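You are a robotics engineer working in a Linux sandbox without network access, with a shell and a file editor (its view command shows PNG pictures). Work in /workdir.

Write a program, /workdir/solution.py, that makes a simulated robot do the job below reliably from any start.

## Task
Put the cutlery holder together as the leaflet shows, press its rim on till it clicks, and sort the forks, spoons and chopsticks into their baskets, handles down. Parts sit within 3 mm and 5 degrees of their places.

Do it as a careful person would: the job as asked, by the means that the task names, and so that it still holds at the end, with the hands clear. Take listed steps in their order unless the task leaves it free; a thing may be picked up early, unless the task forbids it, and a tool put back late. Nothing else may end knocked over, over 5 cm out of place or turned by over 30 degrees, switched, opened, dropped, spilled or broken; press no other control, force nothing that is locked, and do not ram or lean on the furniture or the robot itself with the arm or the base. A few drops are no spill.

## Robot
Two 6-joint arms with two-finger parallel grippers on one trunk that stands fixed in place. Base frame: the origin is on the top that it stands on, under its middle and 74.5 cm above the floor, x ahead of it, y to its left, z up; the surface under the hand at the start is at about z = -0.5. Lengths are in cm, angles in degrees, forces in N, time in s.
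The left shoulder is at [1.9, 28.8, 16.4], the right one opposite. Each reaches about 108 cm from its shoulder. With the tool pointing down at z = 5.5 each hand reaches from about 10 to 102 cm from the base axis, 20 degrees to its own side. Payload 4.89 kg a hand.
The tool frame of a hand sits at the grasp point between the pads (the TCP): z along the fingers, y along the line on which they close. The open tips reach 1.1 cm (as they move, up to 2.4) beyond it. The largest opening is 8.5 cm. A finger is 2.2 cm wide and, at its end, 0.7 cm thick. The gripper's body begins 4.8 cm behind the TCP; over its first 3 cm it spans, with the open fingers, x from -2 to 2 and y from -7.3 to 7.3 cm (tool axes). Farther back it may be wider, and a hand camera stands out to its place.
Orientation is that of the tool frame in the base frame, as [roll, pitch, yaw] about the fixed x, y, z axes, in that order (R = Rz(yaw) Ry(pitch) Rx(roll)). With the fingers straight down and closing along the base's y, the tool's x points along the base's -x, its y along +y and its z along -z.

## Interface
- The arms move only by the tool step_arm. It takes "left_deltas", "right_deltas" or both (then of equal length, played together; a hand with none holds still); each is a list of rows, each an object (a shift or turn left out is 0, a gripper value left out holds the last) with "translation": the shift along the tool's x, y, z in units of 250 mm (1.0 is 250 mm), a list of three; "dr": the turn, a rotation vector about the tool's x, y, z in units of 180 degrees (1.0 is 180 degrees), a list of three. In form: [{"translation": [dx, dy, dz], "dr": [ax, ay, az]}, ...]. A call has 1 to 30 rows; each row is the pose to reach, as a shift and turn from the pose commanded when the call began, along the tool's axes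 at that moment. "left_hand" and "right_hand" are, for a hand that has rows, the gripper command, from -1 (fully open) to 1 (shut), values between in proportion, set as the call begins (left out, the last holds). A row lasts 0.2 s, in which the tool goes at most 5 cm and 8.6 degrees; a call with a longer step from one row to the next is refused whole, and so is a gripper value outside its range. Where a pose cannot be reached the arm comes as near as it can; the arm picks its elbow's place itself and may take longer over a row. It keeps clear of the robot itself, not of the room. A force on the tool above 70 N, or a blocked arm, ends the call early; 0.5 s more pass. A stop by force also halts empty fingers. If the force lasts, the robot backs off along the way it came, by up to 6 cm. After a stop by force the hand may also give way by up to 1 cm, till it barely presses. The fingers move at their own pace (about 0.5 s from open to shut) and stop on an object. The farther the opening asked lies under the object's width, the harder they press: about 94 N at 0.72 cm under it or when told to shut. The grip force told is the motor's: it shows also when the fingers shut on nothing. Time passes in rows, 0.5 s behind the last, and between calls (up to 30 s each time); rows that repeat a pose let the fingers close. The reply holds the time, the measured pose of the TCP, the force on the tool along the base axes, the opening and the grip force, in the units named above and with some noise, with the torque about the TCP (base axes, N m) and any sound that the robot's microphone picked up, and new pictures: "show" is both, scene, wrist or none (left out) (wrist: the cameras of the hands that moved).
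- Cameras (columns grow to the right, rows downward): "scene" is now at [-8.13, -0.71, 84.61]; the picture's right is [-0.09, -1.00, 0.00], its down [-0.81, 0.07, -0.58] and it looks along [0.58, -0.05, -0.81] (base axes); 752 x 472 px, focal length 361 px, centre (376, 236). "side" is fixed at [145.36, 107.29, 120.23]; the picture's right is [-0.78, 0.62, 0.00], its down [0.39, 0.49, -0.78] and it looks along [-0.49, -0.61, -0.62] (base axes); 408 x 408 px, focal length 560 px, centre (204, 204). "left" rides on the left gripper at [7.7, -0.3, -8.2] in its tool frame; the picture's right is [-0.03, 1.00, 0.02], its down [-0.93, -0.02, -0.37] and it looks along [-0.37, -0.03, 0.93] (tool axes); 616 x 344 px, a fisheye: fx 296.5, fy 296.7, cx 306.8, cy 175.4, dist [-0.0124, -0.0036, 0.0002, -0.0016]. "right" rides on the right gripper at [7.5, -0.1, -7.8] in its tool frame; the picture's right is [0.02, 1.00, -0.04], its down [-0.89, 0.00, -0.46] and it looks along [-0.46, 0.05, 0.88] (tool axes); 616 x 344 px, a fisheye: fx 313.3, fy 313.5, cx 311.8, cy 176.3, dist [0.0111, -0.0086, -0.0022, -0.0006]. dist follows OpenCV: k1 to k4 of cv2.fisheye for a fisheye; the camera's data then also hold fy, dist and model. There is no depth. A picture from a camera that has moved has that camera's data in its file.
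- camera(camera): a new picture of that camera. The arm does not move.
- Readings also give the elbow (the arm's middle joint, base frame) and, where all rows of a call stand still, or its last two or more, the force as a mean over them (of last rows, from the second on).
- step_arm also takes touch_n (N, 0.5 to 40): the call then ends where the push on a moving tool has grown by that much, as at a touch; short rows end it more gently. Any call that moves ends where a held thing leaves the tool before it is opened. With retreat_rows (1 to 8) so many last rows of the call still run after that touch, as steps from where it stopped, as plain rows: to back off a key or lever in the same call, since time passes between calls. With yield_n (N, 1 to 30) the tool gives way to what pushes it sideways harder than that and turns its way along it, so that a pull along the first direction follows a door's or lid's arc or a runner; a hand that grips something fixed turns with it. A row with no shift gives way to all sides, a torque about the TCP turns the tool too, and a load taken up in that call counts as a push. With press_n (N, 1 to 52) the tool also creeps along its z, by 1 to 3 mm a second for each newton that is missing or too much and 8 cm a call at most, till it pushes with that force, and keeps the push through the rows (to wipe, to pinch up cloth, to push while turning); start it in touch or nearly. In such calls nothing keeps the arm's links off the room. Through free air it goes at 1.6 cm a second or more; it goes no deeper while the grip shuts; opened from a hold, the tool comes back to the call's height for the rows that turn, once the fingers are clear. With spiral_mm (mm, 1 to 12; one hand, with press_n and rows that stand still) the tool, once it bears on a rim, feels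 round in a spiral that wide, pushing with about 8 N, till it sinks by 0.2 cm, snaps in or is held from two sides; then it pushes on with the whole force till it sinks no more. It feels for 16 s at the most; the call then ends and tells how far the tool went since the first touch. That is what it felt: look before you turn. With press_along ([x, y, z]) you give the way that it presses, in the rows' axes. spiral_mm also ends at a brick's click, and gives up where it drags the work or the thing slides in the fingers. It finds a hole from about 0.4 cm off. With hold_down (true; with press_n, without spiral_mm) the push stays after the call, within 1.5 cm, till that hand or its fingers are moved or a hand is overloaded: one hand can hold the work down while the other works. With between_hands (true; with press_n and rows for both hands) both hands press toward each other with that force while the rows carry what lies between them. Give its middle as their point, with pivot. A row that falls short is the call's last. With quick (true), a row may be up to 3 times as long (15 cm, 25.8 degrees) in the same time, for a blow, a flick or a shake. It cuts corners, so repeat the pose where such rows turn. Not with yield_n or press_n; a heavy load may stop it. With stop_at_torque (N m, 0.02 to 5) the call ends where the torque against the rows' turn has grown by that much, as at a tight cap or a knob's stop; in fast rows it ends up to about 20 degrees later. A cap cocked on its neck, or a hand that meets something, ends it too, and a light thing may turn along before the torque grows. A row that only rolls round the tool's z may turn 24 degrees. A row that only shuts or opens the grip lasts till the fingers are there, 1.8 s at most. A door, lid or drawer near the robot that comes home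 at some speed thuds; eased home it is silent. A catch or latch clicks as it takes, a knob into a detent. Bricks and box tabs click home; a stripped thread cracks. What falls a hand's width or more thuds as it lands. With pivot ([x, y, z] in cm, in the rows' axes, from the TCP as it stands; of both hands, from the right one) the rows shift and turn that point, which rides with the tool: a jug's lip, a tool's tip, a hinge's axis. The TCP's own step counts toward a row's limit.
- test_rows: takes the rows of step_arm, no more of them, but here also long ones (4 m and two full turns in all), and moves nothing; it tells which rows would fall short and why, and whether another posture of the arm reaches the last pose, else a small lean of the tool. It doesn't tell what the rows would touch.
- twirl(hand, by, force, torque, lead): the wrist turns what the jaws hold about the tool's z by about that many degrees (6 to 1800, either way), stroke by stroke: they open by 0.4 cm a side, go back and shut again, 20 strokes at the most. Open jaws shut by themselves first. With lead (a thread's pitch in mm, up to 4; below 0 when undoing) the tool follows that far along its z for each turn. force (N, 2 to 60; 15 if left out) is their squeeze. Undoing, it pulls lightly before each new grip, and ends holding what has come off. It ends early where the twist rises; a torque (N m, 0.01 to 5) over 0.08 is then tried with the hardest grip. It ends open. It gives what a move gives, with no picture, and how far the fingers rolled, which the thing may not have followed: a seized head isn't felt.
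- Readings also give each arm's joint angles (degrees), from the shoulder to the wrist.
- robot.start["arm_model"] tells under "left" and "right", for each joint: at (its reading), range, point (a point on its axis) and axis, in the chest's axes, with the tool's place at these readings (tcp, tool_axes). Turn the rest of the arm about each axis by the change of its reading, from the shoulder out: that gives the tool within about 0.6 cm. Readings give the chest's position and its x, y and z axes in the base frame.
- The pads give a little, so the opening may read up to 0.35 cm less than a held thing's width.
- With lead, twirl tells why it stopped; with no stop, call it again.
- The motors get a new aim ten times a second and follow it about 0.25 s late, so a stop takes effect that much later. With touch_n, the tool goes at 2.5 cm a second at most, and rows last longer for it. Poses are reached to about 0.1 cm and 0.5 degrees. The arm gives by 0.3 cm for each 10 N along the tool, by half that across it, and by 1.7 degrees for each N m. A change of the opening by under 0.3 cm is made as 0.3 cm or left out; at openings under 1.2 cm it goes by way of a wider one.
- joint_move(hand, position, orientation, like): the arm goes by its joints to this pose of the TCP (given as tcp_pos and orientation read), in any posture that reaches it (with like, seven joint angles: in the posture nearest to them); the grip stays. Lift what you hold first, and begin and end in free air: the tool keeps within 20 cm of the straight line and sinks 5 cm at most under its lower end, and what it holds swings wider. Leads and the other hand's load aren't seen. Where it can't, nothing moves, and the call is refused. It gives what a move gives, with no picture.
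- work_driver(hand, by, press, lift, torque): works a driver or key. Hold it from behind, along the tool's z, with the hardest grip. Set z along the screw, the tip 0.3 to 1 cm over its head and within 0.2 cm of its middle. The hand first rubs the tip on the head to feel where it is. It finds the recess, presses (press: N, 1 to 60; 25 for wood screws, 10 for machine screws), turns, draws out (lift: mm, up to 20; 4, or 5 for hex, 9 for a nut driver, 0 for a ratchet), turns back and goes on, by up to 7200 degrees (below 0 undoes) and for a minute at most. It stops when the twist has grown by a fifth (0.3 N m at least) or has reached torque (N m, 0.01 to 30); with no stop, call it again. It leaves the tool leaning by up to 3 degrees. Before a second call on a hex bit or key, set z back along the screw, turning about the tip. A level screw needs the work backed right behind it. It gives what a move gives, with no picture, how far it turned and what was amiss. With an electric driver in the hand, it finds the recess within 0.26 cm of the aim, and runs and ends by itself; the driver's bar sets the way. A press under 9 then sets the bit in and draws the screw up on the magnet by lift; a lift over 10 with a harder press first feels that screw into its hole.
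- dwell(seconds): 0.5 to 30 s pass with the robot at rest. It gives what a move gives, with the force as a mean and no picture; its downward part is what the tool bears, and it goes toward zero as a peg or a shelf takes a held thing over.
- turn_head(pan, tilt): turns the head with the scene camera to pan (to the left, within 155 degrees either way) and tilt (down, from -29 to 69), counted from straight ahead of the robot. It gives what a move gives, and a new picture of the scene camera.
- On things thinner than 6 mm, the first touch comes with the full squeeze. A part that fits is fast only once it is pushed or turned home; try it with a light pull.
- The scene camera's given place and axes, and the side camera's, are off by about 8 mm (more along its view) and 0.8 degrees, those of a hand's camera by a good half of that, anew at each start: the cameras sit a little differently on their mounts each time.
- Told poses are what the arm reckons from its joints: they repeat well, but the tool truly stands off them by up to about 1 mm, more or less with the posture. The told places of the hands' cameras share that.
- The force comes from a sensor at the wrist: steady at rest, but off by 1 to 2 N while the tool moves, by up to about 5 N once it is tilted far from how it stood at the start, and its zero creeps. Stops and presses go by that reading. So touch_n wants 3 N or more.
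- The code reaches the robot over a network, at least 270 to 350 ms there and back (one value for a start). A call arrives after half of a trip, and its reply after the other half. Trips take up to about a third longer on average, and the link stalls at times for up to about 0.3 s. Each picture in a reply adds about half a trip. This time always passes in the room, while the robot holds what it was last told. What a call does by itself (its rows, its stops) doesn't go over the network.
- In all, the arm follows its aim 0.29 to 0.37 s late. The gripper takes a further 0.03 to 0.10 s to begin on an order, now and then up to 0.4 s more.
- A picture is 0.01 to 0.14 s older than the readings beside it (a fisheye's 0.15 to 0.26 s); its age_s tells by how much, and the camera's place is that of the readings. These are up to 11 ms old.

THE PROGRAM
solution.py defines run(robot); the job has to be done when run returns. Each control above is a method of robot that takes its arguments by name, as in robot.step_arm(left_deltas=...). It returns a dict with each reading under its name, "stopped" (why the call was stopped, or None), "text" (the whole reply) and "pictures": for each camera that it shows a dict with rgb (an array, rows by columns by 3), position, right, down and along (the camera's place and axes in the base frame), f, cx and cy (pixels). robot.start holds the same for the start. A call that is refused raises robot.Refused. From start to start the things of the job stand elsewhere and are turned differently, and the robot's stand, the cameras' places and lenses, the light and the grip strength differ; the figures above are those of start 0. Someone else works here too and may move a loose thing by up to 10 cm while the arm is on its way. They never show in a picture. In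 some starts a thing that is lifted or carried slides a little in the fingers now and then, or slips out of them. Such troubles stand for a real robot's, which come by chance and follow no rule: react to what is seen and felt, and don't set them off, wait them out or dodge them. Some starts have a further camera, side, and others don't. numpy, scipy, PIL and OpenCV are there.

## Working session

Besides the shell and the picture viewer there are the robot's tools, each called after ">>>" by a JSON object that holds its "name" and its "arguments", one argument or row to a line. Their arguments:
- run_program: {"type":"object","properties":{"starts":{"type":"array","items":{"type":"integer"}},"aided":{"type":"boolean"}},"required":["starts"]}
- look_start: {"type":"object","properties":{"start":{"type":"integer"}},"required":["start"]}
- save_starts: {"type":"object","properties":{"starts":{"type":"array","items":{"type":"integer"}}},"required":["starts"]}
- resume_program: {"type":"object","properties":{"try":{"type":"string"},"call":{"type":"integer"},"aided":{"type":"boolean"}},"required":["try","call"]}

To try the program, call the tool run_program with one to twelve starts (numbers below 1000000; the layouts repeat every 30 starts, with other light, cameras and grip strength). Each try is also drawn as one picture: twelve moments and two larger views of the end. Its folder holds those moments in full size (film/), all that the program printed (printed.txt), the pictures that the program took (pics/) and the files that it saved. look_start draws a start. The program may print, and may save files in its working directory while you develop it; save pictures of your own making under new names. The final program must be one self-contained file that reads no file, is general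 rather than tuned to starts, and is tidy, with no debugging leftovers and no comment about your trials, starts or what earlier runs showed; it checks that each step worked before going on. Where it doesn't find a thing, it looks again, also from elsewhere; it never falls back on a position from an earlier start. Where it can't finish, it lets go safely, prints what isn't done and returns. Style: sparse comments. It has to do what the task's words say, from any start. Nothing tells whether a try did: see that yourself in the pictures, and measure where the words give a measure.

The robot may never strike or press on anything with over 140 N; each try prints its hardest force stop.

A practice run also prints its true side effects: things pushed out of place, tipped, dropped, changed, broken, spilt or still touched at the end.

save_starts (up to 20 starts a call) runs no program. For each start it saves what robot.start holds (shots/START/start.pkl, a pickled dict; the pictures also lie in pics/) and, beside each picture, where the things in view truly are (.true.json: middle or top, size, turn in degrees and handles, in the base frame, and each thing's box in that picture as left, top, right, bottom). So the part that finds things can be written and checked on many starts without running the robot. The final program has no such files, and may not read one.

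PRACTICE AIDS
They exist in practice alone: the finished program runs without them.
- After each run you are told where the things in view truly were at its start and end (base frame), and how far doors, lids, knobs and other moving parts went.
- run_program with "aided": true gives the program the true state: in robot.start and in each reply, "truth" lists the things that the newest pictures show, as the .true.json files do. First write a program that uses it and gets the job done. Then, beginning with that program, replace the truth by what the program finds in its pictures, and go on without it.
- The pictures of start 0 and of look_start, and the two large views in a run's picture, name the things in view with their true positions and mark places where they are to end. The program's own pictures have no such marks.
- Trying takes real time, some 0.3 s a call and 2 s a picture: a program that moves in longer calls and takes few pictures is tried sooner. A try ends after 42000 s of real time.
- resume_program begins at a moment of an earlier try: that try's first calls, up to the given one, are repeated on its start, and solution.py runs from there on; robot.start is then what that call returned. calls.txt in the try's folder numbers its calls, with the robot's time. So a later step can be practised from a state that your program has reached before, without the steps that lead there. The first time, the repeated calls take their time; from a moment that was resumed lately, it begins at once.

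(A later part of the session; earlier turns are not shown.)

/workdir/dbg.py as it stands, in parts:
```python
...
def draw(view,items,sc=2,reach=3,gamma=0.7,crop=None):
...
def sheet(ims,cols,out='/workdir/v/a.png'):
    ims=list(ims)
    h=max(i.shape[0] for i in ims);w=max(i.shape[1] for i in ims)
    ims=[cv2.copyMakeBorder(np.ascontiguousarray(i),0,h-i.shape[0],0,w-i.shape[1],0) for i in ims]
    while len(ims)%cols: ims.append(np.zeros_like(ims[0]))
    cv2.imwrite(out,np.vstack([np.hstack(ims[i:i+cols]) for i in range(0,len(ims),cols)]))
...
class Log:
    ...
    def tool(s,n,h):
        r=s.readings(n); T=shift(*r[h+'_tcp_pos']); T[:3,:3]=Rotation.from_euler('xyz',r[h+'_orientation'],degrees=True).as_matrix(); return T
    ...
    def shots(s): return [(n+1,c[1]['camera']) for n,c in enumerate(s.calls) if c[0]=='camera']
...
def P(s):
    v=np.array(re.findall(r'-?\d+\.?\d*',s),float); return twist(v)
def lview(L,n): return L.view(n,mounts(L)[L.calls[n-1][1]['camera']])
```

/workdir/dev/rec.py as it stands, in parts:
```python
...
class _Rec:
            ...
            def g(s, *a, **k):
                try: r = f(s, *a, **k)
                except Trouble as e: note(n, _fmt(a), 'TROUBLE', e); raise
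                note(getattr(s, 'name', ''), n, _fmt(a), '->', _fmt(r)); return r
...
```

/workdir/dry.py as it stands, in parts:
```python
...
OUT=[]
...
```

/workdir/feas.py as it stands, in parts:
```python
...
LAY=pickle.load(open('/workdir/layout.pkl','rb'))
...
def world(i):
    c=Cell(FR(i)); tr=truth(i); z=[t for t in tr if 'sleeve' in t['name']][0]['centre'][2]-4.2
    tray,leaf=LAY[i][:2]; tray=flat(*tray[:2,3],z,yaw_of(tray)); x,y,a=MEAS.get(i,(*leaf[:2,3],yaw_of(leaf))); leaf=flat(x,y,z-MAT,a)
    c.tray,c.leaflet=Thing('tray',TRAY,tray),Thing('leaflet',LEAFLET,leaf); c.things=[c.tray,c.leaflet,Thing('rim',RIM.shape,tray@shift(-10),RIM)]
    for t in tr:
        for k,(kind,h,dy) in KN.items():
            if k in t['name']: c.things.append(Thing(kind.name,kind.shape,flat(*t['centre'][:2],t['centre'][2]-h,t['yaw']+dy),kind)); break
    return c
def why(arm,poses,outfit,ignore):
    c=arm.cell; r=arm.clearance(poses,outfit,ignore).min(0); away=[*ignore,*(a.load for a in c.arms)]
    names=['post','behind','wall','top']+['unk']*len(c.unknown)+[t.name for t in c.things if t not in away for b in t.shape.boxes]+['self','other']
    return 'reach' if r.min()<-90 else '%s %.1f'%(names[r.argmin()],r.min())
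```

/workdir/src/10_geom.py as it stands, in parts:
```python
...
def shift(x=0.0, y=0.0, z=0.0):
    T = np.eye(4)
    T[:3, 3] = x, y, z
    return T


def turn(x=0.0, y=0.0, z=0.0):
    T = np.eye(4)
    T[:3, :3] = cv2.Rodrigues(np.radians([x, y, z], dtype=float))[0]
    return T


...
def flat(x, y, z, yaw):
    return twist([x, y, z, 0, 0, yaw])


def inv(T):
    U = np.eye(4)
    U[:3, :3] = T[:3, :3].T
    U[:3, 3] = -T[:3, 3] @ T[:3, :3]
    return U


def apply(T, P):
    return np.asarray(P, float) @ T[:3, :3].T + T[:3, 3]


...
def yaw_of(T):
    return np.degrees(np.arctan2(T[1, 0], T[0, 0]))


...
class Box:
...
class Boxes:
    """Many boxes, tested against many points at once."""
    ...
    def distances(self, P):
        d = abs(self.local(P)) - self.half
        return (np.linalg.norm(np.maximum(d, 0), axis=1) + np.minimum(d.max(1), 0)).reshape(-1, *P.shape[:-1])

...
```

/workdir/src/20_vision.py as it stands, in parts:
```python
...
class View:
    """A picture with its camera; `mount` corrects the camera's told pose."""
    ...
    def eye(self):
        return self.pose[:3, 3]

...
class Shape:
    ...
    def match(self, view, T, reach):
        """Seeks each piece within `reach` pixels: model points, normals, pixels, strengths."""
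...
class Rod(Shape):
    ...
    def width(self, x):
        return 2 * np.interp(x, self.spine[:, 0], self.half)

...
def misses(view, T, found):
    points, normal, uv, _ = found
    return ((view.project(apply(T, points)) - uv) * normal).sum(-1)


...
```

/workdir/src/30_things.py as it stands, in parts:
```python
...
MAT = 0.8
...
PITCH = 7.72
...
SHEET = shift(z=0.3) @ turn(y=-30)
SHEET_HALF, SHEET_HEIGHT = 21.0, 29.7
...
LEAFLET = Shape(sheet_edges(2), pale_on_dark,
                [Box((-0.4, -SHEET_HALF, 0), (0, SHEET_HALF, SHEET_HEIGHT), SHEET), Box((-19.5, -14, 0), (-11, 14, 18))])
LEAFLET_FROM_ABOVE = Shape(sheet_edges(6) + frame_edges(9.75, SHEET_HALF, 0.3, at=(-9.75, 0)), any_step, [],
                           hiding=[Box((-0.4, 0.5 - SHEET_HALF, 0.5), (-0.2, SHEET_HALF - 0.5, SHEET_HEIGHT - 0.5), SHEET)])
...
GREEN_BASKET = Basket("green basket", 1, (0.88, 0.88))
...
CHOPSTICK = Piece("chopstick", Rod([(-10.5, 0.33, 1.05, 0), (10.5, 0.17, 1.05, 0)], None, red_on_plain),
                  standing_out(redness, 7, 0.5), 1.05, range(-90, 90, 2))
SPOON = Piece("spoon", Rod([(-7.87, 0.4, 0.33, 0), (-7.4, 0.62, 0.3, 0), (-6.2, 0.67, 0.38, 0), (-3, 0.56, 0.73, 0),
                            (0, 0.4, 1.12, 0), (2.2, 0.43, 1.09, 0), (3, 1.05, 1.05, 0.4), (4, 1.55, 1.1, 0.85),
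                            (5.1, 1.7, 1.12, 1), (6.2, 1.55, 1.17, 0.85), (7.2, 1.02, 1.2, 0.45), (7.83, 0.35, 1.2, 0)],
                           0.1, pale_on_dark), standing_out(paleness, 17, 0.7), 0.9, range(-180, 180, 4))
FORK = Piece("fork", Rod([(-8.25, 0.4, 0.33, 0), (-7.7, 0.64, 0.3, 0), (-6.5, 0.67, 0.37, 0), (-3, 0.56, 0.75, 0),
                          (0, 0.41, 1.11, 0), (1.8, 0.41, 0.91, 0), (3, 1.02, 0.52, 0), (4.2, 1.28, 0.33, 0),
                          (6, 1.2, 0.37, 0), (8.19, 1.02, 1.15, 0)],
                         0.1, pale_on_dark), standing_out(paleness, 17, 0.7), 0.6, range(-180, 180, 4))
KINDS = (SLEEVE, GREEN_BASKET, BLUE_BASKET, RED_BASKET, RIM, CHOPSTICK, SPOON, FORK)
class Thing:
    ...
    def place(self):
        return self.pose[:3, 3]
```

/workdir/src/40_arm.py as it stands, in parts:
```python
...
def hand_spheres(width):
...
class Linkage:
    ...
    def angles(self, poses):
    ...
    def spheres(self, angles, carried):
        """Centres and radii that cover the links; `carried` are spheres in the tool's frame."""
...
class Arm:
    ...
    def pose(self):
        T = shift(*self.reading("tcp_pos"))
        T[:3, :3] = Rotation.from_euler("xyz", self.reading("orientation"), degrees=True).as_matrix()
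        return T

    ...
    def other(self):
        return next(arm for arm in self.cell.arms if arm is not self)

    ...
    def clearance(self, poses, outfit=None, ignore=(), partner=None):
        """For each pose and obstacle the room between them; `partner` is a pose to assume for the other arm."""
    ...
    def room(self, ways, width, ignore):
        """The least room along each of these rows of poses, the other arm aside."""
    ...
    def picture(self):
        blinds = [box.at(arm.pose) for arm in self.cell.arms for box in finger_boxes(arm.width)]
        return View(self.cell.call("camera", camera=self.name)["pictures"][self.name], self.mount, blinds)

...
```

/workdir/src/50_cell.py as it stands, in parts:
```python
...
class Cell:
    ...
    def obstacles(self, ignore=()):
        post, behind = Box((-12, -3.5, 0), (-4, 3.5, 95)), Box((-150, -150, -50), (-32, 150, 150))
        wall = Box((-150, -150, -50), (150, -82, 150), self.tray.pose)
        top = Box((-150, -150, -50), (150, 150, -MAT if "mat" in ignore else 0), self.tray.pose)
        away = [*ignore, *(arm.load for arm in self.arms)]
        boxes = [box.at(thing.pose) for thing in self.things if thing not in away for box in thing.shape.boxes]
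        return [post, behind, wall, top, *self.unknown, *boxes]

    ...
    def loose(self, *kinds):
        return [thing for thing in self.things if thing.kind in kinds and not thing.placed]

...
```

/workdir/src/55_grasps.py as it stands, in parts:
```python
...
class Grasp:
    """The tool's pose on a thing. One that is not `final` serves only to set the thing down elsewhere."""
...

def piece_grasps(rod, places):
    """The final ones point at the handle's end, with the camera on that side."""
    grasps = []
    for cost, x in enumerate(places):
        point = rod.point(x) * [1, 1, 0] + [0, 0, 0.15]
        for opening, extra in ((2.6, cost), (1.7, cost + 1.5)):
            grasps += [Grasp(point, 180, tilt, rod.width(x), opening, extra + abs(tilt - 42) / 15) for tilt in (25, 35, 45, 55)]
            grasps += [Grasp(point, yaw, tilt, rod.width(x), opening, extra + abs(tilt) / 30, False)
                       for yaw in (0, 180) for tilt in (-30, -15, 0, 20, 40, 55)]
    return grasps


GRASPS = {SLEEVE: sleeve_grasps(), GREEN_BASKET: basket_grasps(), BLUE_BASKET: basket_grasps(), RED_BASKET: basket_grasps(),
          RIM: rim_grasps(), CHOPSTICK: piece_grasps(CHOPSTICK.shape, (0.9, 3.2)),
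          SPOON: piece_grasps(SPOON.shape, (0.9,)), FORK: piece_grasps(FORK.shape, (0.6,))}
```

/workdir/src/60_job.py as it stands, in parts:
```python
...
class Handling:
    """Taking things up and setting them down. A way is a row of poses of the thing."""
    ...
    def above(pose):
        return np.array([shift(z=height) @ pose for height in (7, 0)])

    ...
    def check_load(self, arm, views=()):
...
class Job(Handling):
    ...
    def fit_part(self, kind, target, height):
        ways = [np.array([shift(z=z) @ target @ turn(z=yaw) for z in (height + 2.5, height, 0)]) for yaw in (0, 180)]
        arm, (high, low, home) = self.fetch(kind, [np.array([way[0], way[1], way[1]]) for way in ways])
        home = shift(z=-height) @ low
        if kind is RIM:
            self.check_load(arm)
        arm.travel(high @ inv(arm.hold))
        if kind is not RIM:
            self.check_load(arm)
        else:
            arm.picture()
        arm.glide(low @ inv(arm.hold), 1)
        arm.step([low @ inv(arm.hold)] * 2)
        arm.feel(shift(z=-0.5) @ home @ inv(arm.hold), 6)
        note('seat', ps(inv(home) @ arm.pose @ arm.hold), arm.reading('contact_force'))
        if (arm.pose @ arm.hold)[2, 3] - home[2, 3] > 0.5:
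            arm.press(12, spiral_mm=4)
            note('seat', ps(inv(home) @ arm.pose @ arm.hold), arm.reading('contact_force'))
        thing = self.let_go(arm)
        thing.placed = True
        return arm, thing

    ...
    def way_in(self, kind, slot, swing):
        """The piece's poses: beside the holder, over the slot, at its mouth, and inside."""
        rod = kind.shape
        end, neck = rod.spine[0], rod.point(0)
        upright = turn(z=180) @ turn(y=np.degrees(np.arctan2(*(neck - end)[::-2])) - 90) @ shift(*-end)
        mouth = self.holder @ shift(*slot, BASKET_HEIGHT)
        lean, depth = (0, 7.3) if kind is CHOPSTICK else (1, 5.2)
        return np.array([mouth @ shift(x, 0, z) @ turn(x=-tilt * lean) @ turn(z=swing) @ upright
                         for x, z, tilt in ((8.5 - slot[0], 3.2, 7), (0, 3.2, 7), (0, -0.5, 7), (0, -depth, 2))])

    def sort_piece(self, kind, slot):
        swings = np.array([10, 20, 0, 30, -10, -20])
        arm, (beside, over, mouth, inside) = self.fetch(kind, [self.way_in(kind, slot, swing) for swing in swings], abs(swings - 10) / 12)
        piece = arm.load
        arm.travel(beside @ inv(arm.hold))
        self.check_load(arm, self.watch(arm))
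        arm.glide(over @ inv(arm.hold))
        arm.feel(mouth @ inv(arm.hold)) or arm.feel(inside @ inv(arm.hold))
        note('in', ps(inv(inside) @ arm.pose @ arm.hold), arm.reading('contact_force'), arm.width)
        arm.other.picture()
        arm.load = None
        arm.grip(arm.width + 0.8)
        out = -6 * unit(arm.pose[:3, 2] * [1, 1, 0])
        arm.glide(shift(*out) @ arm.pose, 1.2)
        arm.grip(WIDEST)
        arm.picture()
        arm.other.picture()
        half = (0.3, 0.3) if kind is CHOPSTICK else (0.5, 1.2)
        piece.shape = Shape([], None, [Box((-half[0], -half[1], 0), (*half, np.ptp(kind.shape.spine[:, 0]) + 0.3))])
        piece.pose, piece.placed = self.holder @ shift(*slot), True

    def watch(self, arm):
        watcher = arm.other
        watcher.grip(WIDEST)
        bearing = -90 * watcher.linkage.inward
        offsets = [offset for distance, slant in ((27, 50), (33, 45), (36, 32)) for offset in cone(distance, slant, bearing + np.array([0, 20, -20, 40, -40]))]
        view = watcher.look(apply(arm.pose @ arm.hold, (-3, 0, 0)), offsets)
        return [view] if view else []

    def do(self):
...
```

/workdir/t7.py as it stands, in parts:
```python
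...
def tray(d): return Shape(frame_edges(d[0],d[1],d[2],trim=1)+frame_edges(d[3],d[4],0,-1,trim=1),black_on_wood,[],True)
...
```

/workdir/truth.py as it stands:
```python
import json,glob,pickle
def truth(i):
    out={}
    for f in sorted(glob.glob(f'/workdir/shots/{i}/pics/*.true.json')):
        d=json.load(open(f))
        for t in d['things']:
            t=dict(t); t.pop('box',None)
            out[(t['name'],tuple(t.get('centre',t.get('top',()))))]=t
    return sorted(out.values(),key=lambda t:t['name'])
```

View /workdir/v/a.png

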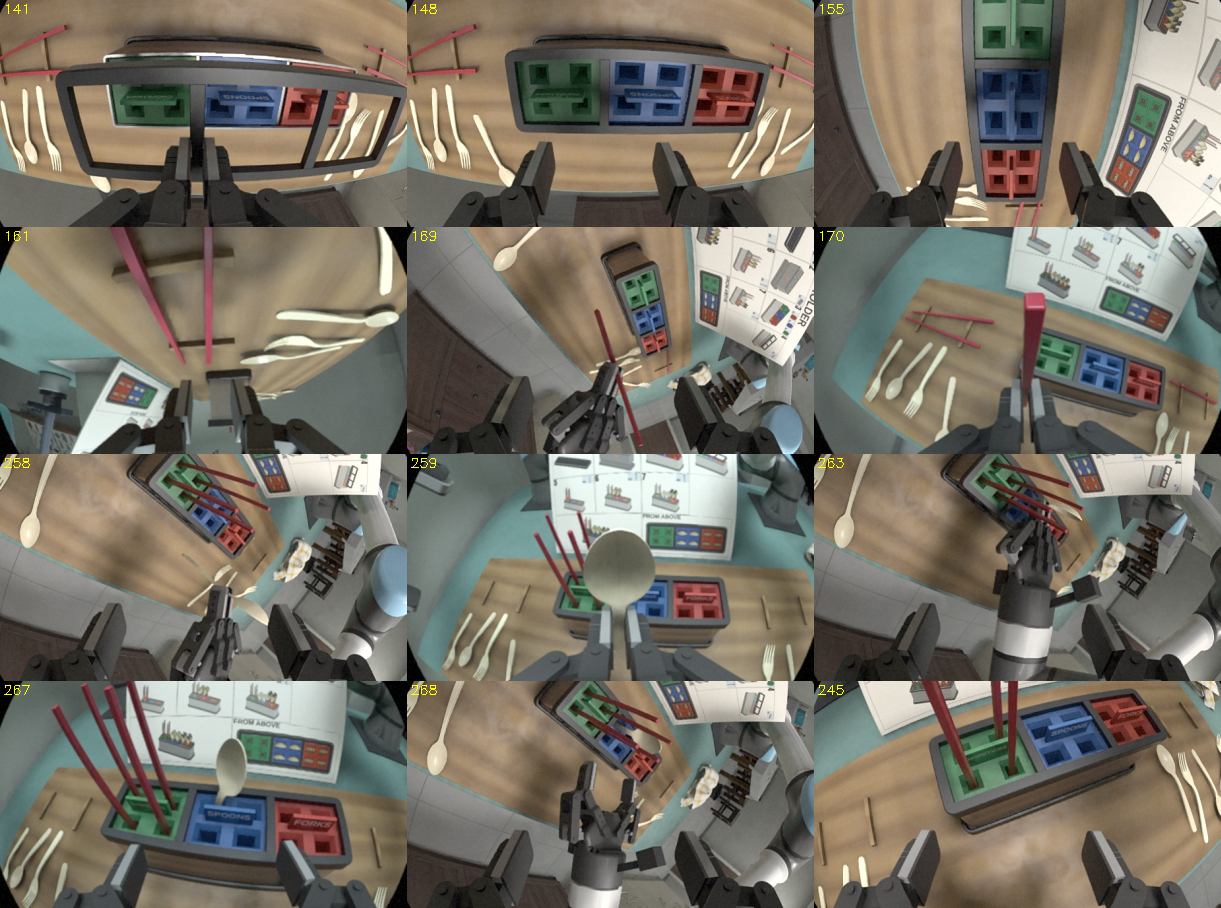

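```bash
cd /workdir && cat >> dbg.py <<'E'
def takes(L):
    txt=open(L.d+'/notes.txt').read(); out=[]
    for n,h,name,p in re.findall(r'#(\d+) +take \((\w+),([a-z ]+)(\[.*?\]\[.*?\]),Grasp\) ->',txt):
        n=int(n); k=max(j for j in range(n) if L.calls[j][1].get(h+'_hand')==1.0); out.append((n,h,name,P(p),inv(L.tool(k,h))@P(p)))
    return out
E
cat > t9.py <<'E'
from dbg import *
L=Log('016_start0'); ims=[]
for n,h,name,T,H in takes(L):
    if name not in('chopstick','spoon'): continue
    K={'chopstick':CHOPSTICK,'spoon':SPOON}[name]; sh=copy.copy(K.shape); 
    if name=='spoon': sh.cue=any_step
    m=[k for k,a in L.shots() if k>n and a==h][0]; v=lview(L,m); W=L.tool(m,h)@H
    f=sh.match(v,W,8); d=np.linalg.norm(apply(W,f[0])-v.eye,axis=1); e=-misses(v,W,f)*d/v.focal[0]
    xs=np.unique(f[0][:,0].round(1))
    print(name,h,' '.join('%.1f:'%x+'/'.join('%.0f'%(100*q) for q in e[f[0][:,0].round(1)==x]) for x in xs if x>2))
    if len(ims)<1 or name=='spoon': ims.append(draw(v,[(sh,W)],3,8,crop=(400,560)))
    if len(ims)==1: ims.append(draw(lview(L,161),[(sh,flat(46.2,30,.3,88.4))],2.5,4,crop=(400,560)))
sheet(ims,3)
E
timeout 200 python t9.py
```

```text
chopstick left 2.8:-0/2 3.6:-3/4 4.4:-5/4 5.2:-3/4 6.1:1/-7 6.9:-0/-3 7.7:6/-7 8.5:1/-6 9.3:3/-5 10.1:2/-3 10.5:-1/-2
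chopstick left 2.8:-5/6 3.6:-7/8 4.4:-9/9 5.2:-1/9 6.1:-3/1 6.9:-6/2 7.7:-1/10 8.5:-4/5 9.3:-4/4 10.1:-7/8 10.5:-3/-7
chopstick right 2.8:7/-4 3.6:7/-4 4.4:5/-1 5.2:3/-1 6.1:3/-4 6.9:8/-4 7.7:7/-4 8.5:5/-1 9.3:4/-2 10.1:4/-3 10.5:-5/-5
chopstick right 2.8:4/-0 3.6:-0/-1 4.4:-0/4 5.2:-1/5 6.1:6/-0 6.9:5/1 7.7:5/2 8.5:5/2 9.3:5/2 10.1:4/2 10.5:-4/-5
spoon left 2.6:-9/-4 3.5:1/5 4.6:4/5 5.6:1/-0 6.7:1/-4 7.5:2/-4 7.8:-4/-6
```

View /workdir/v/a.png

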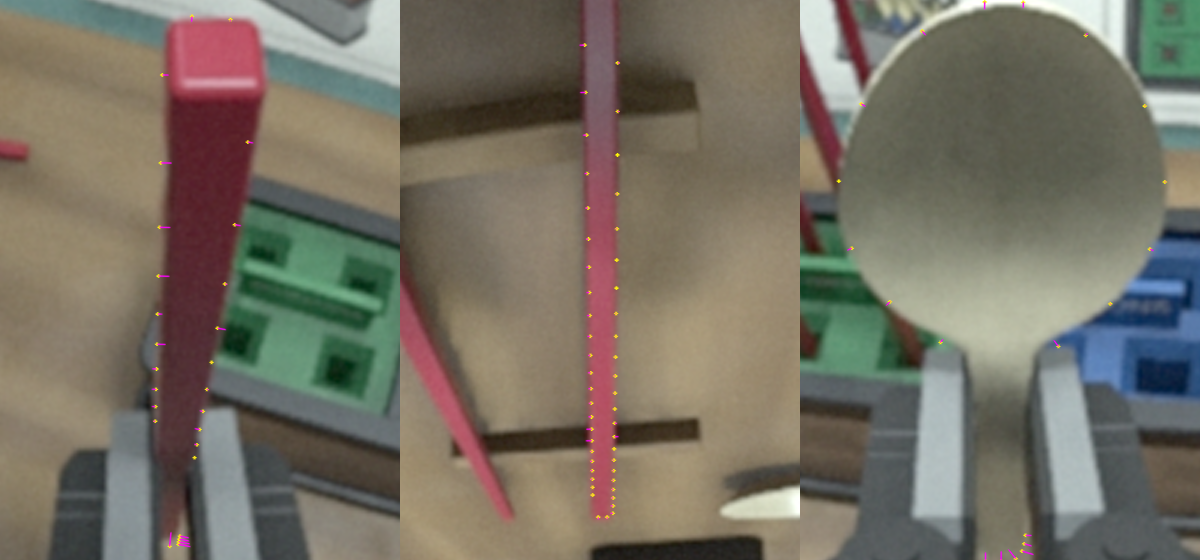

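```bash
cd /workdir && python - <<'E'
p='/workdir/src/55_grasps.py'; s=open(p).read()
a=s.index('def piece_grasps'); b=s.index('GRASPS =')
s=s[:a]+'''def piece_grasps(rod, places):
    """The final ones point toward the handle's end, so that the hand leans down when the piece is upright."""
    grasps = []
    for cost, x in enumerate(places):
        for opening, extra in ((2.6, cost), (1.7, cost + 1.5)):
            for yaw, ahead in ((180, 1), (0, -1)):
                for tilt in (-55, -45, -35, -25, -12, 0, 12, 25, 35, 45):
                    final = tilt * ahead >= 25
                    grasps.append(Grasp((x, 0, 0.15), yaw, tilt, rod.width(x), opening, extra + abs(tilt) / 40, final))
    return grasps


'''+s[b:]
open(p,'w').write(s)
p='/workdir/src/60_job.py'; s=open(p).read()
s=s.replace("self.check_load(arm, self.watch(arm))","self.check_load(arm)").replace("        arm.other.picture()\n","")
a=s.index('    def watch'); b=s.index('    def do(')
s=s[:a]+s[b:]
s=s.replace("abs(swings - 10) / 12","abs(swings) / 4").replace("[10, 20, 0, 30, -10, -20]","[0, 4, 10, 20, 30, -10, -20]")
s=s.replace("lean, depth = (0, 7.3) if kind is CHOPSTICK else (1, 5.2)","lean, depth = (0, 7.3) if kind is CHOPSTICK else (slot[1] % PITCH < 3, 5.2)").replace("(0, -depth, 2))","(0, -depth, 0))")
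open(p,'w').write(s)
E
cat > dry_extra.py <<'E'
_tr=Arm.travel
def tr(s,g):
    try: _tr(s,g)
    except Trouble: OUT.append('[from %s %s to %s %s]'%(s.linkage.angles(s.pose[None]).round(),why(s,[s.pose],None,()),s.linkage.angles(g[None]).round(),why(s,[g],None,()))); raise
Arm.travel=tr
E
cat > dry.sh <<'E'
#!/bin/bash
export OMP_NUM_THREADS=1 OPENBLAS_NUM_THREADS=1; cd /workdir
echo ${@:-$(seq 0 29)} | xargs -n 1 -P 2 timeout 200 python dry.py | sort -n
E
chmod +x dry.sh; ./dry.sh > v/dry.txt; grep -c . v/dry.txt; grep -E 'TROUBLE|HIT|LIMIT' v/dry.txt | sed -E 's/^([0-9]+) .*( [^ ]+ [^ ]+ (TROUBLE|\[from))/\1 ..\2/' | cut -c1-330
```

```text
30
1 .. basket 2.5] TROUBLE the right arm has no free way ['fit_basket', 'fit_part', 'tr', 'travel'] | 117s cpu 1
2 .. spL35 spR0>spL35 TROUBLE the spoon is out of reach ['sort_piece', 'fetch', 'relocate'] | 584s cpu 8
3 slL20 HIT-2.4/11.2@look TROUBLE the green basket is out of reach ['fit_basket', 'fit_part', 'fetch', 'relocate'] | 27s cpu 0
4 .. leaflet 0.9] TROUBLE the right arm has no free way ['fit_basket', 'fit_part', 'fetch', 'take', 'take', 'tr', 'travel'] | 77s cpu 6
5 .. leaflet 0.5] TROUBLE the right arm has no free way ['fit_basket', 'fit_part', 'fetch', 'take', 'take', 'tr', 'travel'] | 102s cpu 7
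6 .. rim 0.4] TROUBLE the right arm has no free way ['sort_piece', 'fetch', 'relocate', 'sd', 'set_down', 'tr', 'travel'] | 561s cpu 6
7 .. spR55 spR0>spR45 TROUBLE the spoon is out of reach ['sort_piece', 'fetch', 'relocate'] | 475s cpu 4
8 .. spR55 spR35 TROUBLE the spoon is out of reach ['sort_piece', 'fetch', 'relocate'] | 492s cpu 3
9 .. other -7.2] TROUBLE the left arm has no free way ['fit_basket', 'fit_part', 'fetch', 'take', 'take', 'tr', 'travel'] | 35s cpu 1
10 .. leaflet 0.9] TROUBLE the left arm has no free way ['sort_piece', 'fetch', 'take', 'take', 'tr', 'travel'] | 300s cpu 4
11 .. leaflet 1.1] TROUBLE the left arm has no free way ['sort_piece', 'fetch', 'take', 'take', 'tr', 'travel'] | 264s cpu 2
12 .. leaflet 1.4] TROUBLE the left arm has no free way ['sort_piece', 'fetch', 'take', 'take', 'tr', 'travel'] | 233s cpu 2
13 slL0 grR0 blL0 reR0 riL0 chR55 HIT9.4/-2.8@sort_piece HIT13.6/-1.1@do HIT11.1/-1.1@sort_piece chR55 HIT9.3/-4.2@sort_piece HIT13.4/-3.3@do HIT11.4/-3.1@sort_piece chL12>chR55 chL12>chL55 spL35 spL0>spL45 spR55 spR0>spL45 foL0>foL35 foR0>foL45 foR12>foL45 foL25>foL45 | 903s cpu 11
14 .. spR55 spR12>spR45 TROUBLE the spoon is out of reach ['sort_piece', 'fetch', 'relocate'] | 532s cpu 7
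15 .. leaflet 1.8] TROUBLE the left arm has no free way ['sort_piece', 'fetch', 'take', 'take', 'tr', 'travel'] | 264s cpu 2
16 .. sleeve 3.5] TROUBLE the left arm has no free way ['fit_basket', 'fit_part', 'tr', 'travel'] | 51s cpu 1
17 .. chopstick 4.6] TROUBLE the left arm has no free way ['sort_piece', 'fetch', 'take', 'take', 'tr', 'travel'] | 231s cpu 2
18 .. foR0>foL45 foR0>foL45 TROUBLE the fork is out of reach ['sort_piece', 'fetch', 'relocate'] | 846s cpu 12
19 .. other -7.9] TROUBLE the right arm has no free way ['fit_basket', 'fit_part', 'fetch', 'take', 'take', 'tr', 'travel'] | 68s cpu 1
20 .. spR25 spR25 TROUBLE the spoon is out of reach ['sort_piece', 'fetch', 'relocate'] | 503s cpu 6
21 .. leaflet 0.7] TROUBLE the left arm has no free way ['sort_piece', 'tr', 'travel'] | 478s cpu 7
22 slR0 grL0 blR0 reR20 riR0 chR25 chR25 chL55 chL55 spR45 spR55 spL35 spL12>spL45 foL35 foL35 foR55 HIT4.0/-1.0@do HIT1.8/-3.2@sort_piece HIT1.8/-3.2@do foR0 HIT1.8/-3.8@look>foL45 | 720s cpu 4
23 slL0 grR0 blR0 reL0 riL0 chR55 HIT4.1/-2.8@sort_piece HIT9.1/-1.1@do HIT6.0/-1.1@sort_piece chL55 chR45 chL55 spL45 spL0>spL45 spR55 spR12>spL45 foL35 foL45 foR0>foL45 foR0>foL45 | 776s cpu 5
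25 .. leaflet 0.4] TROUBLE the left arm has no free way ['sort_piece', 'fetch', 'take', 'take', 'tr', 'travel'] | 617s cpu 7
26 .. leaflet 0.5] TROUBLE the right arm has no free way ['sort_piece', 'tr', 'travel'] | 812s cpu 11
27 .. spR55 spR45 TROUBLE the spoon is out of reach ['sort_piece', 'fetch', 'relocate'] | 522s cpu 6
28 slL0 grR0 blL0 reR0 riL0 chR55 HIT2.9/-2.8@sort_piece HIT7.2/-1.1@do HIT4.4/-1.1@sort_piece chL55 chR35 chL55 HIT1.7/-2.1@sort_piece HIT1.7/-2.1@do spL45 HIT1.8/-2.3@look spL0>spL45 spR55 spR12>spL45 foL35 foL35 foR0>foL45 foR0>foL45 | 774s cpu 6
29 .. leaflet 1.1] TROUBLE the right arm has no free way ['fit_basket', 'fit_part', 'fetch', 'take', 'take', 'tr', 'travel'] | 110s cpu 16
```

```bash
cd /workdir && cat > t12.py <<'E'
from feas import *
LINK=['shoulder']*3+['upper']*13+['elbow']*3+['fore']*10+['w1']*5+['w2']*4+['hand']*99
def who(a,T,ig):
    cs,r=a.linkage.spheres(a.linkage.angles(T),hand_spheres(2)); d=(Boxes(a.cell.obstacles(ig)).distances(cs)-r).min(1); o,k=np.unravel_index(d.argmin(),d.shape); return LINK[k]+'/'+['post','behind','wall','top','tray','sheet','stand'][min(o,6)]
for i in range(30):
    c=world(i); s=''
    for t in c.loose(*KINDS):
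        res=[]
        for a in c.arms:
            G=GRASPS[t.kind]; ig=[x for x in c.things[2:]]; W=np.array([Handling.above(t.pose)@g.pose for g in G])
            r=a.room(W,2,ig); k=r.argmax(); res.append((r[k],a.name[0],who(a,W[k],ig+['mat']) if r[k]>-90 else ''))
        if max(res)[0]<0.5: s+='\n   %s %s y%.0f '%(t.name,t.place[:2].round(),yaw_of(t.pose))+' '.join('%.1f %s %s'%x for x in res)
    if s: print(i,c.leaflet.place[:2].round(1),round(yaw_of(c.leaflet.pose)),s)
E
timeout 300 python t12.py
```

```text
1 [30.1 -3.5] 4 
   fork [ 57. -45.] y-22 -6.5 l elbow/sheet -0.0 r upper/sheet
   spoon [ 59. -37.] y11 -5.5 l elbow/sheet -0.3 r upper/sheet
2 [30.5 -8.6] 9 
   fork [ 59. -42.] y16 -99.0 l  -2.1 r shoulder/stand
   fork [ 60. -32.] y12 -3.2 l upper/sheet -0.3 r shoulder/stand
   spoon [ 62. -36.] y-163 -99.0 l  -1.1 r shoulder/stand
3 [30.5 13. ] 6 
   fork [55. 42.] y5 -4.8 l shoulder/stand -5.2 r elbow/sheet
   fork [56. 59.] y81 -5.1 l upper/sheet -99.0 r 
   spoon [52. 47.] y-6 -4.8 l upper/sheet -99.0 r 
   green basket [47. 57.] y-165 -4.5 l upper/sheet -99.0 r 
   chopstick [43. 46.] y105 -2.5 l shoulder/stand 0.1 r upper/sheet
4 [28.  -2.1] -5 
   fork [ 54. -46.] y-10 -5.8 l elbow/sheet 0.0 r shoulder/sheet
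5 [31.8 -6.2] 4 
   fork [ 61. -35.] y-174 -2.3 l upper/sheet 0.4 r shoulder/stand
6 [27.4  7.8] -4 
   fork [59. 41.] y179 -4.6 l upper/sheet -6.4 r elbow/sheet
   spoon [55. 29.] y-8 -2.6 l shoulder/stand 0.3 r upper/sheet
7 [30.7 15.6] -2 
   fork [60. 34.] y-6 -2.7 l shoulder/stand -1.4 r upper/sheet
   fork [59. 47.] y-153 -5.9 l shoulder/stand -6.5 r elbow/sheet
   spoon [59. 41.] y-157 -3.6 l shoulder/stand -1.8 r upper/sheet
8 [31.3 11.5] -7 
   fork [59. 44.] y35 -2.1 l upper/sheet -5.2 r upper/sheet
   spoon [63. 36.] y164 -1.1 l shoulder/stand -99.0 r 
9 [26.1 -9.4] -1 
   fork [ 50. -48.] y-163 -99.0 l  -5.7 r upper/sheet
   fork [ 52. -36.] y-12 0.5 l upper/sheet -4.4 r upper/sheet
   spoon [ 50. -42.] y-173 -5.2 l elbow/sheet -5.8 r upper/sheet
10 [30.2  4.1] 0 
   fork [56. 40.] y-173 -0.7 l upper/sheet -1.5 r elbow/sheet
   spoon [57. 35.] y11 -0.5 l upper/sheet 0.2 r upper/sheet
13 [37.1 12.3] -4 
   fork [63. 55.] y-47 0.4 l upper/sheet -99.0 r 
14 [29.5  9.6] 0 
   fork [57. 52.] y-47 -4.3 l shoulder/sheet -99.0 r 
   spoon [56. 42.] y-1 -4.0 l upper/sheet -6.0 r elbow/sheet
16 [30.3 -8.5] -5 
   fork [ 54. -44.] y0 -99.0 l  -3.4 r upper/sheet
   fork [ 57. -34.] y-171 0.1 l upper/sheet -3.4 r upper/sheet
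   spoon [ 58. -39.] y8 -5.6 l elbow/sheet -3.5 r upper/sheet
17 [26.  -1.5] 1 
   fork [ 55. -31.] y-2 -0.7 l upper/sheet -0.1 r upper/sheet
   spoon [ 55. -38.] y4 -4.4 l upper/sheet 0.3 r upper/sheet
   spoon [ 54. -25.] y12 0.5 l upper/sheet 0.1 r upper/sheet
18 [37.1 11.8] -2 
   fork [69. 52.] y147 -0.4 l upper/sheet -99.0 r 
   spoon [ 60. -39.] y-3 -5.3 l elbow/sheet 0.3 r hand/top
19 [26.  10.2] 1 
   fork [53. 36.] y15 -4.8 l upper/sheet 0.2 r upper/sheet
   fork [50. 54.] y154 -1.2 l shoulder/sheet -99.0 r 
   spoon [52. 42.] y-161 -5.0 l upper/sheet -2.2 r upper/sheet
20 [25.1  4.2] -3 
   fork [52. 43.] y117 -1.0 l shoulder/sheet -3.5 r upper/sheet
   spoon [54. 33.] y-7 -2.5 l upper/sheet -2.3 r upper/sheet
21 [32.   8.9] 6 
   fork [53. 45.] y174 -3.1 l upper/sheet -99.0 r 
27 [26.5  4.3] 4 
   fork [55. 48.] y-152 -2.5 l shoulder/sheet -5.4 r upper/sheet
   spoon [56. 21.] y-55 -1.5 l upper/sheet -0.1 r upper/sheet
   spoon [52. 36.] y174 -1.5 l upper/sheet 0.1 r upper/sheet
29 [28.6 -8.6] -6 
   fork [ 54. -50.] y168 -99.0 l  -3.7 r upper/sheet
   fork [ 52. -40.] y2 -1.9 l elbow/sheet -4.2 r upper/sheet
   spoon [ 55. -44.] y173 -5.4 l elbow/sheet -4.0 r shoulder/sheet
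```

```bash
cd /workdir && cat > t9.py <<'E'
from feas import *
ims=[]
for i in (13,26,7):
    st=pickle.load(open('shots/%d/start.pkl'%i,'rb')); v=View(st['pictures']['scene']); T=LAY[i][1]
    ims.append(draw(v,[(LEAFLET_FROM_ABOVE,T)],1.8,3,.55,crop=(420,300)))
for i in range(30):
    st=pickle.load(open('shots/%d/start.pkl'%i,'rb'))
    if 'side' in st['pictures']:
        v=View(st['pictures']['side']); print(i,v.eye.round(),end='; ')
        if len(ims)<6 and v.eye[0]<135: ims.append(draw(v,[(LEAFLET_FROM_ABOVE,LAY[i][1])],2.2,3,.55,crop=(420,300)))
sheet(ims,3)
E
timeout 200 python t9.py
```

```text
0 [145. 107. 120.]; 1 [93. 58. 84.]; 2 [125. -49.  64.]; 3 [119. 108.  94.]; 4 [106. -66. 120.]; 5 [91. 69. 77.]; 6 [ 87. -60.  81.]; 7 [84. 83. 67.]; 8 [91. 65. 83.]; 9 [ 80. -57.  95.]; 10 [127.  84.  96.]; 11 [125.  79.  99.]; 12 [126. 105.  84.]; 13 [128. 105.  91.]; 14 [103.  74.  74.]; 15 [121.  75. 104.]; 16 [158. 106. 104.]; 17 [ 75. -55.  91.]; 18 [90. 90. 64.]; 19 [92. 83. 71.]; 20 [111. 101.  86.]; 21 [88. 50. 95.]; 22 [107.  45.  90.]; 23 [121. -41.  77.]; 24 [117. -61.  74.]; 25 [139. 126. 112.]; 26 [112. -68.  70.]; 27 [86. 50. 95.]; 28 [108.  69.  66.]; 29 [ 87. -73.  92.]; 
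```

View /workdir/v/a.png

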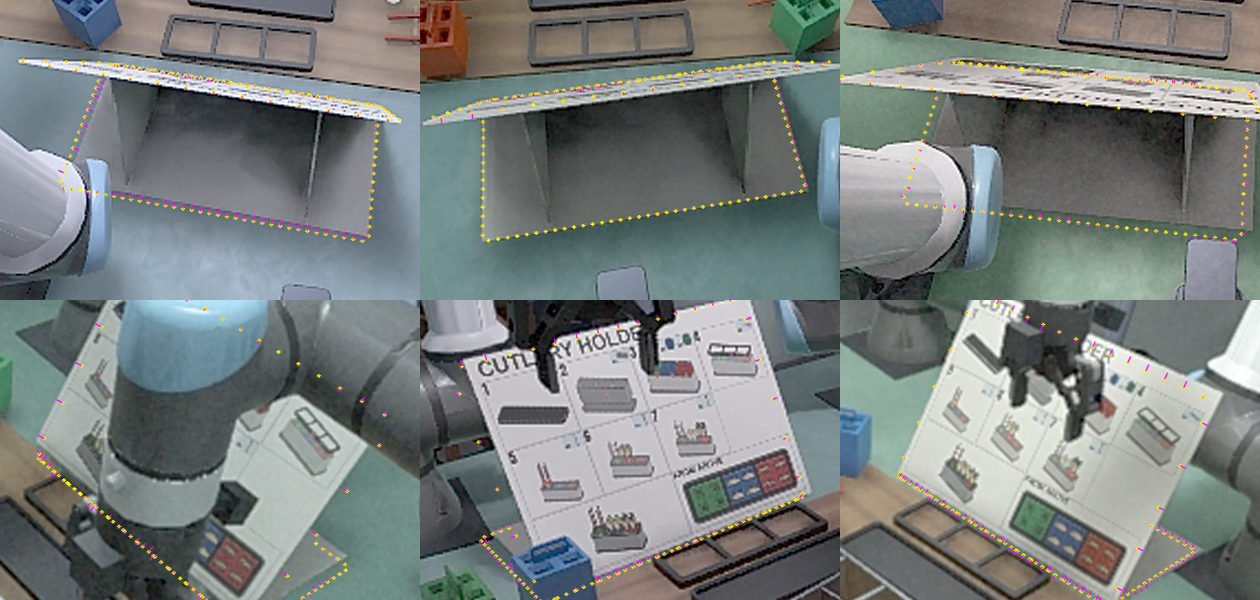

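```bash
cd /workdir && python - <<'E'
p='/workdir/src/30_things.py'; s=open(p).read()
s=s.replace("Box((-19.5, -14, 0), (-11, 14, 18))])","\n                 Box((0, -14, 0), (2, 14, 22), shift(-18.5) @ turn(y=9))])")
open(p,'w').write(s)
E
cat > t13.py <<'E'
exec(open('t12.py').read().split('for i in')[0])
LG=[(y,yaw,tilt,SHEET@Grasp((-.1,y,SHEET_HEIGHT-3),yaw,tilt,.2,3).pose) for y in (0,4,-4) for yaw in (90,-90) for tilt in (0,20,-20,35,-35,50,-50)]
for i in range(30):
    c=world(i); s=''; home=c.leaflet.pose
    s+=' rests %.1f'%min(abs(apply(inv(c.tray.pose),t.place)[1])-6 for t in c.loose(CHOPSTICK))+' off %s'%(inv(c.tray.pose)@home)[:2,3].round(1)
    for dx in (None,4.5,7,9.5):
        if dx: c.leaflet.pose=c.tray.pose@shift(-16.4+dx-19.5,0,-MAT)@turn(y=-np.degrees(.8/(21.5-dx)))@shift(19.5)
        R=[]
        for t in c.loose(SPOON,FORK,CHOPSTICK):
            W=np.array([Handling.above(t.pose)@g.pose for g in GRASPS[t.kind]]); R.append(max(a.room(W,2,c.things[2:]).max() for a in c.arms))
        s+=' | %.1f n%d'%(min(R),(np.array(R)<0).sum())
    best=[]
    for a in c.arms:
        for y,yaw,tilt,G in LG:
            r=99; spot=c.leaflet.pose
            for T in (home,shift(z=1.5)@home,shift(z=1.5)@spot):
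                c.leaflet.pose=T; r=min(r,a.clearance([T@G],hand_spheres(6),[a.other]).min())
            c.leaflet.pose=spot; best.append((min(r,1.5)-abs(y)/20-abs(tilt)/200,a.name[0],y,yaw,tilt))
    print(i,s,'grasp %.1f %s %d %d %d'%max(best))
E
timeout 300 python t13.py
```

```text
0  rests 25.0 off [-15.9  -1.3] | 1.1 n0 | 1.1 n0 | 1.1 n0 | 1.1 n0 grasp 1.5 r 0 90 0
1  rests 24.8 off [-15.8   0.1] | -0.3 n2 | 0.9 n0 | 1.0 n0 | 1.0 n0 grasp 1.5 r 0 90 0
2  rests 24.5 off [-17.2  -2.7] | -0.9 n1 | 0.8 n0 | 0.8 n0 | 0.8 n0 grasp 1.5 r 0 90 0
3  rests 24.6 off [-17.1  -0.2] | -5.1 n3 | -3.5 n3 | -1.6 n2 | 0.2 n0 grasp 1.5 l 0 90 0
4  rests 24.2 off [-16.5   0.3] | 0.0 n0 | 1.0 n0 | 1.0 n0 | 1.0 n0 grasp 1.4 r 0 90 20
5  rests 24.7 off [-15.5  -8.3] | 0.7 n0 | 1.1 n0 | 1.1 n0 | 1.1 n0 grasp 1.5 r 0 90 0
6  rests 23.1 off [-16.7   2.8] | -4.6 n1 | -0.7 n1 | 1.0 n0 | 1.1 n0 grasp 1.5 l 0 90 0
7  rests 23.7 off [-18.5   7.3] | -3.6 n3 | 0.8 n0 | 0.8 n0 | 0.8 n0 grasp 1.5 l 0 90 0
8  rests 24.4 off [-17.1   2.5] | -0.7 n2 | 1.1 n0 | 1.1 n0 | 1.1 n0 grasp 1.5 l 0 90 0
9  rests 25.1 off [-14.4  -3.3] | -5.7 n2 | -3.2 n2 | -2.2 n2 | -0.9 n2 grasp 1.4 r 0 90 20
10  rests 24.8 off [-15.    0.2] | -0.7 n1 | 0.6 n0 | 1.0 n0 | 1.0 n0 grasp 1.5 l 0 90 0
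11  rests 24.3 off [-16.5  -3.6] | 0.7 n0 | 0.1 n0 | 1.0 n0 | 1.1 n0 grasp 1.5 l 0 90 0
12  rests 24.3 off [-17.3  -1.7] | 0.8 n0 | 0.8 n0 | 0.8 n0 | 0.8 n0 grasp 1.5 r 0 90 0
13  rests 23.7 off [-16.7   2.2] | 0.6 n0 | 0.9 n0 | 0.9 n0 | 0.9 n0 grasp 1.5 r 0 90 0
14  rests 24.8 off [-15.5  -0.4] | -4.3 n2 | -2.9 n2 | -1.2 n1 | 0.7 n0 grasp 1.5 l 0 90 0
15  rests 23.7 off [-15.8   0.1] | 0.6 n0 | 1.1 n0 | 1.1 n0 | 1.1 n0 grasp 1.4 r 0 90 20
16  rests 24.8 off [-16.2  -6.4] | -3.5 n2 | 1.1 n0 | 1.1 n0 | 1.1 n0 grasp 1.5 r 0 90 0
17  rests 24.3 off [-15.2   0. ] | -0.1 n1 | 0.8 n0 | 0.8 n0 | 0.8 n0 grasp 1.4 r 0 90 20
18  rests 23.4 off [-17.5   2.6] | -0.1 n1 | 0.3 n0 | 0.3 n0 | 0.3 n0 grasp 1.5 r 0 90 0
19  rests 24.8 off [-16.3  -0.4] | -2.2 n2 | -2.7 n2 | -2.5 n1 | -1.5 n1 grasp 1.5 l 0 90 0
20  rests 24.8 off [-15.7   2. ] | -2.3 n2 | 0.1 n0 | 1.1 n0 | 1.1 n0 grasp 1.4 l 0 90 -20
21  rests 24.1 off [-16.1   4.9] | -3.1 n1 | 1.1 n0 | 1.1 n0 | 1.1 n0 grasp 1.5 l 0 90 0
22  rests 23.7 off [-16.3   0.6] | 1.0 n0 | 1.0 n0 | 1.0 n0 | 1.0 n0 grasp 1.5 r 0 90 0
23  rests 25.1 off [-16.    0.9] | 1.1 n0 | 1.1 n0 | 1.1 n0 | 1.1 n0 grasp 1.5 r 0 90 0
24  rests 23.2 off [-15.8   3.6] | 0.8 n0 | 0.8 n0 | 0.8 n0 | 0.8 n0 grasp 1.5 r 0 90 0
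25  rests 23.4 off [-16.2   2.8] | 0.9 n0 | 1.1 n0 | 1.1 n0 | 1.1 n0 grasp 1.5 r 0 90 0
26  rests 25.2 off [-17.2  -2.2] | 1.1 n0 | 1.1 n0 | 1.1 n0 | 1.1 n0 grasp 1.5 r 0 90 0
27  rests 24.8 off [-16.   -2.7] | -2.5 n2 | -2.2 n1 | -1.9 n1 | -1.2 n1 grasp 1.4 l 0 90 -20
28  rests 24.3 off [-17.2   2.1] | 1.0 n0 | 1.0 n0 | 1.0 n0 | 1.0 n0 grasp 1.5 r 0 90 0
29  rests 25.0 off [-14.4  -0.3] | -4.0 n3 | -3.6 n3 | -2.9 n3 | -1.9 n3 grasp 1.4 r 0 90 20
```

```bash
cd /workdir && cat > t13.py <<'E'
exec(open('t12.py').read().split('for i in')[0])
for i in (3,9,14,19,27,29):
    c=world(i); home=c.leaflet.pose; print(i,c.tray.place[:2].round(),round(yaw_of(c.tray.pose)))
    P_=c.loose(SPOON,FORK,CHOPSTICK)+(c.loose(GREEN_BASKET) if i==3 else []); sg=-np.sign(c.tray.place[1])
    Ws=[np.array([Handling.above(t.pose)@g.pose for g in GRASPS[t.kind][:36]]) for t in P_]
    for dx,yaw in ((0,0),(5,0),(10.5,0),(9,-12),(9,12)):
        s='  dx%4.1f yaw%3d'%(dx,yaw)
        for dy in (0,3,6,10,15,20,25):
            c.leaflet.pose=c.tray.pose@flat(-16.4+dx,sg*dy,-MAT,sg*yaw)@shift(-19.5)@turn(y=-np.degrees(.8/(21.5-dx))*(dx>0))@shift(19.5)
            R=np.array([max(a.room(W,2,c.things[2:]).max() for a in c.arms) for W in Ws]); far=np.array([(t.place[1]-c.tray.place[1])*sg<0 for t in P_])
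            s+=' | %4.1f %4.1f'%(R[far].min(),R[~far].min())
        print(s)
E
timeout 400 python t13.py
```

```text
3 [47. 15.] 6
  dx 0.0 yaw  0 | -5.1  1.0 | -4.4  1.0 | -1.9  1.0 |  0.8  1.0 |  0.8  1.0 |  0.8  1.0 |  0.8  1.0
  dx 5.0 yaw  0 | -3.3  1.0 | -1.9  1.0 | -0.1  1.0 |  0.8  1.0 |  0.8  1.0 |  0.8  1.0 |  0.8  1.0
  dx10.5 yaw  0 |  0.8  1.0 |  0.8  1.0 |  0.8  1.0 |  0.8  0.1 |  0.8 -1.0 |  0.8 -1.0 |  0.8 -1.0
  dx 9.0 yaw-12 | -2.0  1.0 |  0.2  1.0 |  0.8  1.0 |  0.8  0.1 |  0.8 -0.7 |  0.8 -1.1 |  0.8 -0.8
  dx 9.0 yaw 12 |  0.8  1.0 |  0.8  1.0 |  0.8  1.0 |  0.8  1.0 |  0.8  1.0 |  0.8  1.0 |  0.8  1.0
9 [41. -6.] -1
  dx 0.0 yaw  0 | -3.7  1.1 | -1.8  1.1 |  0.3  1.0 |  1.1  0.8 |  1.1  1.1 |  1.1  1.1 |  1.1  1.1
  dx 5.0 yaw  0 | -3.0  1.1 | -0.3  1.1 |  1.1  1.1 |  1.1  1.1 |  1.1  1.1 |  1.1  1.1 |  1.1  1.1
  dx10.5 yaw  0 | -0.6  1.1 |  1.0  1.1 |  1.1  1.1 |  1.1  1.0 |  1.1  1.0 |  1.1  1.0 |  1.1  1.0
  dx 9.0 yaw-12 |  0.2  1.1 |  1.1  1.1 |  1.1  1.1 |  1.1 -0.7 |  1.1 -0.1 |  1.1  0.7 |  1.1  1.1
  dx 9.0 yaw 12 |  1.0  1.1 |  1.0  1.1 |  1.1  1.1 |  1.1  1.1 |  1.1  1.1 |  1.1  1.1 |  1.1  1.1
14 [45. 10.] 0
  dx 0.0 yaw  0 | -5.0  1.1 | -2.9  1.1 | -0.9  1.1 |  1.0  1.1 |  1.0  1.1 |  1.0  1.1 |  1.0  1.1
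  dx 5.0 yaw  0 | -2.5  1.1 | -1.2  1.1 |  0.9  1.1 |  1.0  1.1 |  1.0  1.1 |  1.0  1.1 |  1.0  1.1
  dx10.5 yaw  0 |  0.9  1.1 |  1.0  1.1 |  1.0  1.1 |  1.0 -0.1 |  1.0 -0.3 |  1.0 -0.3 |  1.0 -0.3
  dx 9.0 yaw-12 | -1.1  1.1 |  1.0  1.1 |  1.0  1.1 |  1.0 -0.0 |  1.0 -1.3 |  1.0 -0.5 |  1.0  0.4
  dx 9.0 yaw 12 |  1.0  1.1 |  1.0  1.1 |  1.0  1.1 |  1.0  1.1 |  1.0  1.1 |  1.0  1.0 |  1.0  1.0
19 [42. 11.] 1
  dx 0.0 yaw  0 | -2.2  0.8 | -2.2  0.8 | -2.2  0.8 |  0.4  0.8 |  1.1 -1.3 |  1.1 -0.6 |  1.1  0.8
  dx 5.0 yaw  0 | -2.7  0.8 | -0.1  0.8 | -0.1  0.8 |  1.1  0.8 |  1.1  0.8 |  1.1  0.8 |  1.1  0.8
  dx10.5 yaw  0 | -0.9  0.8 |  1.0  0.8 |  1.1  0.8 |  1.1 -0.5 |  1.1 -1.3 |  1.1 -1.3 |  1.1 -1.3
  dx 9.0 yaw-12 | -0.2  0.8 |  0.1  0.8 |  1.1  0.8 |  1.1 -0.3 |  1.1 -1.2 |  1.1 -1.4 |  1.1 -0.7
  dx 9.0 yaw 12 |  0.9  0.8 |  1.0  0.8 |  1.1  0.8 |  1.1  0.8 |  1.1  0.8 |  1.1  0.8 |  1.1  0.6
27 [42.  8.] 3
  dx 0.0 yaw  0 | -3.7  1.0 | -2.4  1.0 | -0.0  1.0 |  1.0 -0.6 |  1.0  0.7 |  1.0  1.0 |  1.0  1.0
  dx 5.0 yaw  0 | -2.2  1.0 |  0.1  1.0 |  1.0  1.0 |  1.0  1.0 |  1.0  1.0 |  1.0  1.0 |  1.0  1.0
  dx10.5 yaw  0 | -0.5  1.0 |  1.0  1.0 |  1.0  1.0 |  1.0 -0.8 |  1.0 -0.9 |  1.0 -0.9 |  1.0 -0.9
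  dx 9.0 yaw-12 |  0.3  1.0 |  1.0  1.0 |  1.0  1.0 |  1.0 -0.5 |  1.0 -1.1 |  1.0 -1.3 |  1.0 -0.6
  dx 9.0 yaw 12 |  0.9  1.0 |  1.0  1.0 |  1.0  1.0 |  1.0  1.0 |  1.0  1.0 |  1.0  1.0 |  1.0  1.0
29 [ 43. -10.] -5
  dx 0.0 yaw  0 | -4.3  0.8 | -3.0  0.8 | -0.3  0.8 |  1.1  0.8 |  1.1  0.8 |  1.1  0.8 |  1.1  0.8
  dx 5.0 yaw  0 | -3.5  0.8 | -0.9  0.8 |  1.1  0.8 |  1.1  0.8 |  1.1  0.8 |  1.1  0.8 |  1.1  0.8
  dx10.5 yaw  0 | -1.4  0.8 |  1.0  0.8 |  1.1  0.8 |  1.1  0.8 |  1.1  0.8 |  1.1  0.8 |  1.1  0.8
  dx 9.0 yaw-12 | -0.3  0.8 |  1.1  0.8 |  1.1  0.8 |  1.1  0.2 |  1.1 -0.4 |  1.1  0.4 |  1.1  0.8
  dx 9.0 yaw 12 |  0.9  0.8 |  1.0  0.8 |  1.1  0.8 |  1.1  0.8 |  1.1  0.8 |  1.1  0.8 |  1.1  0.8
```

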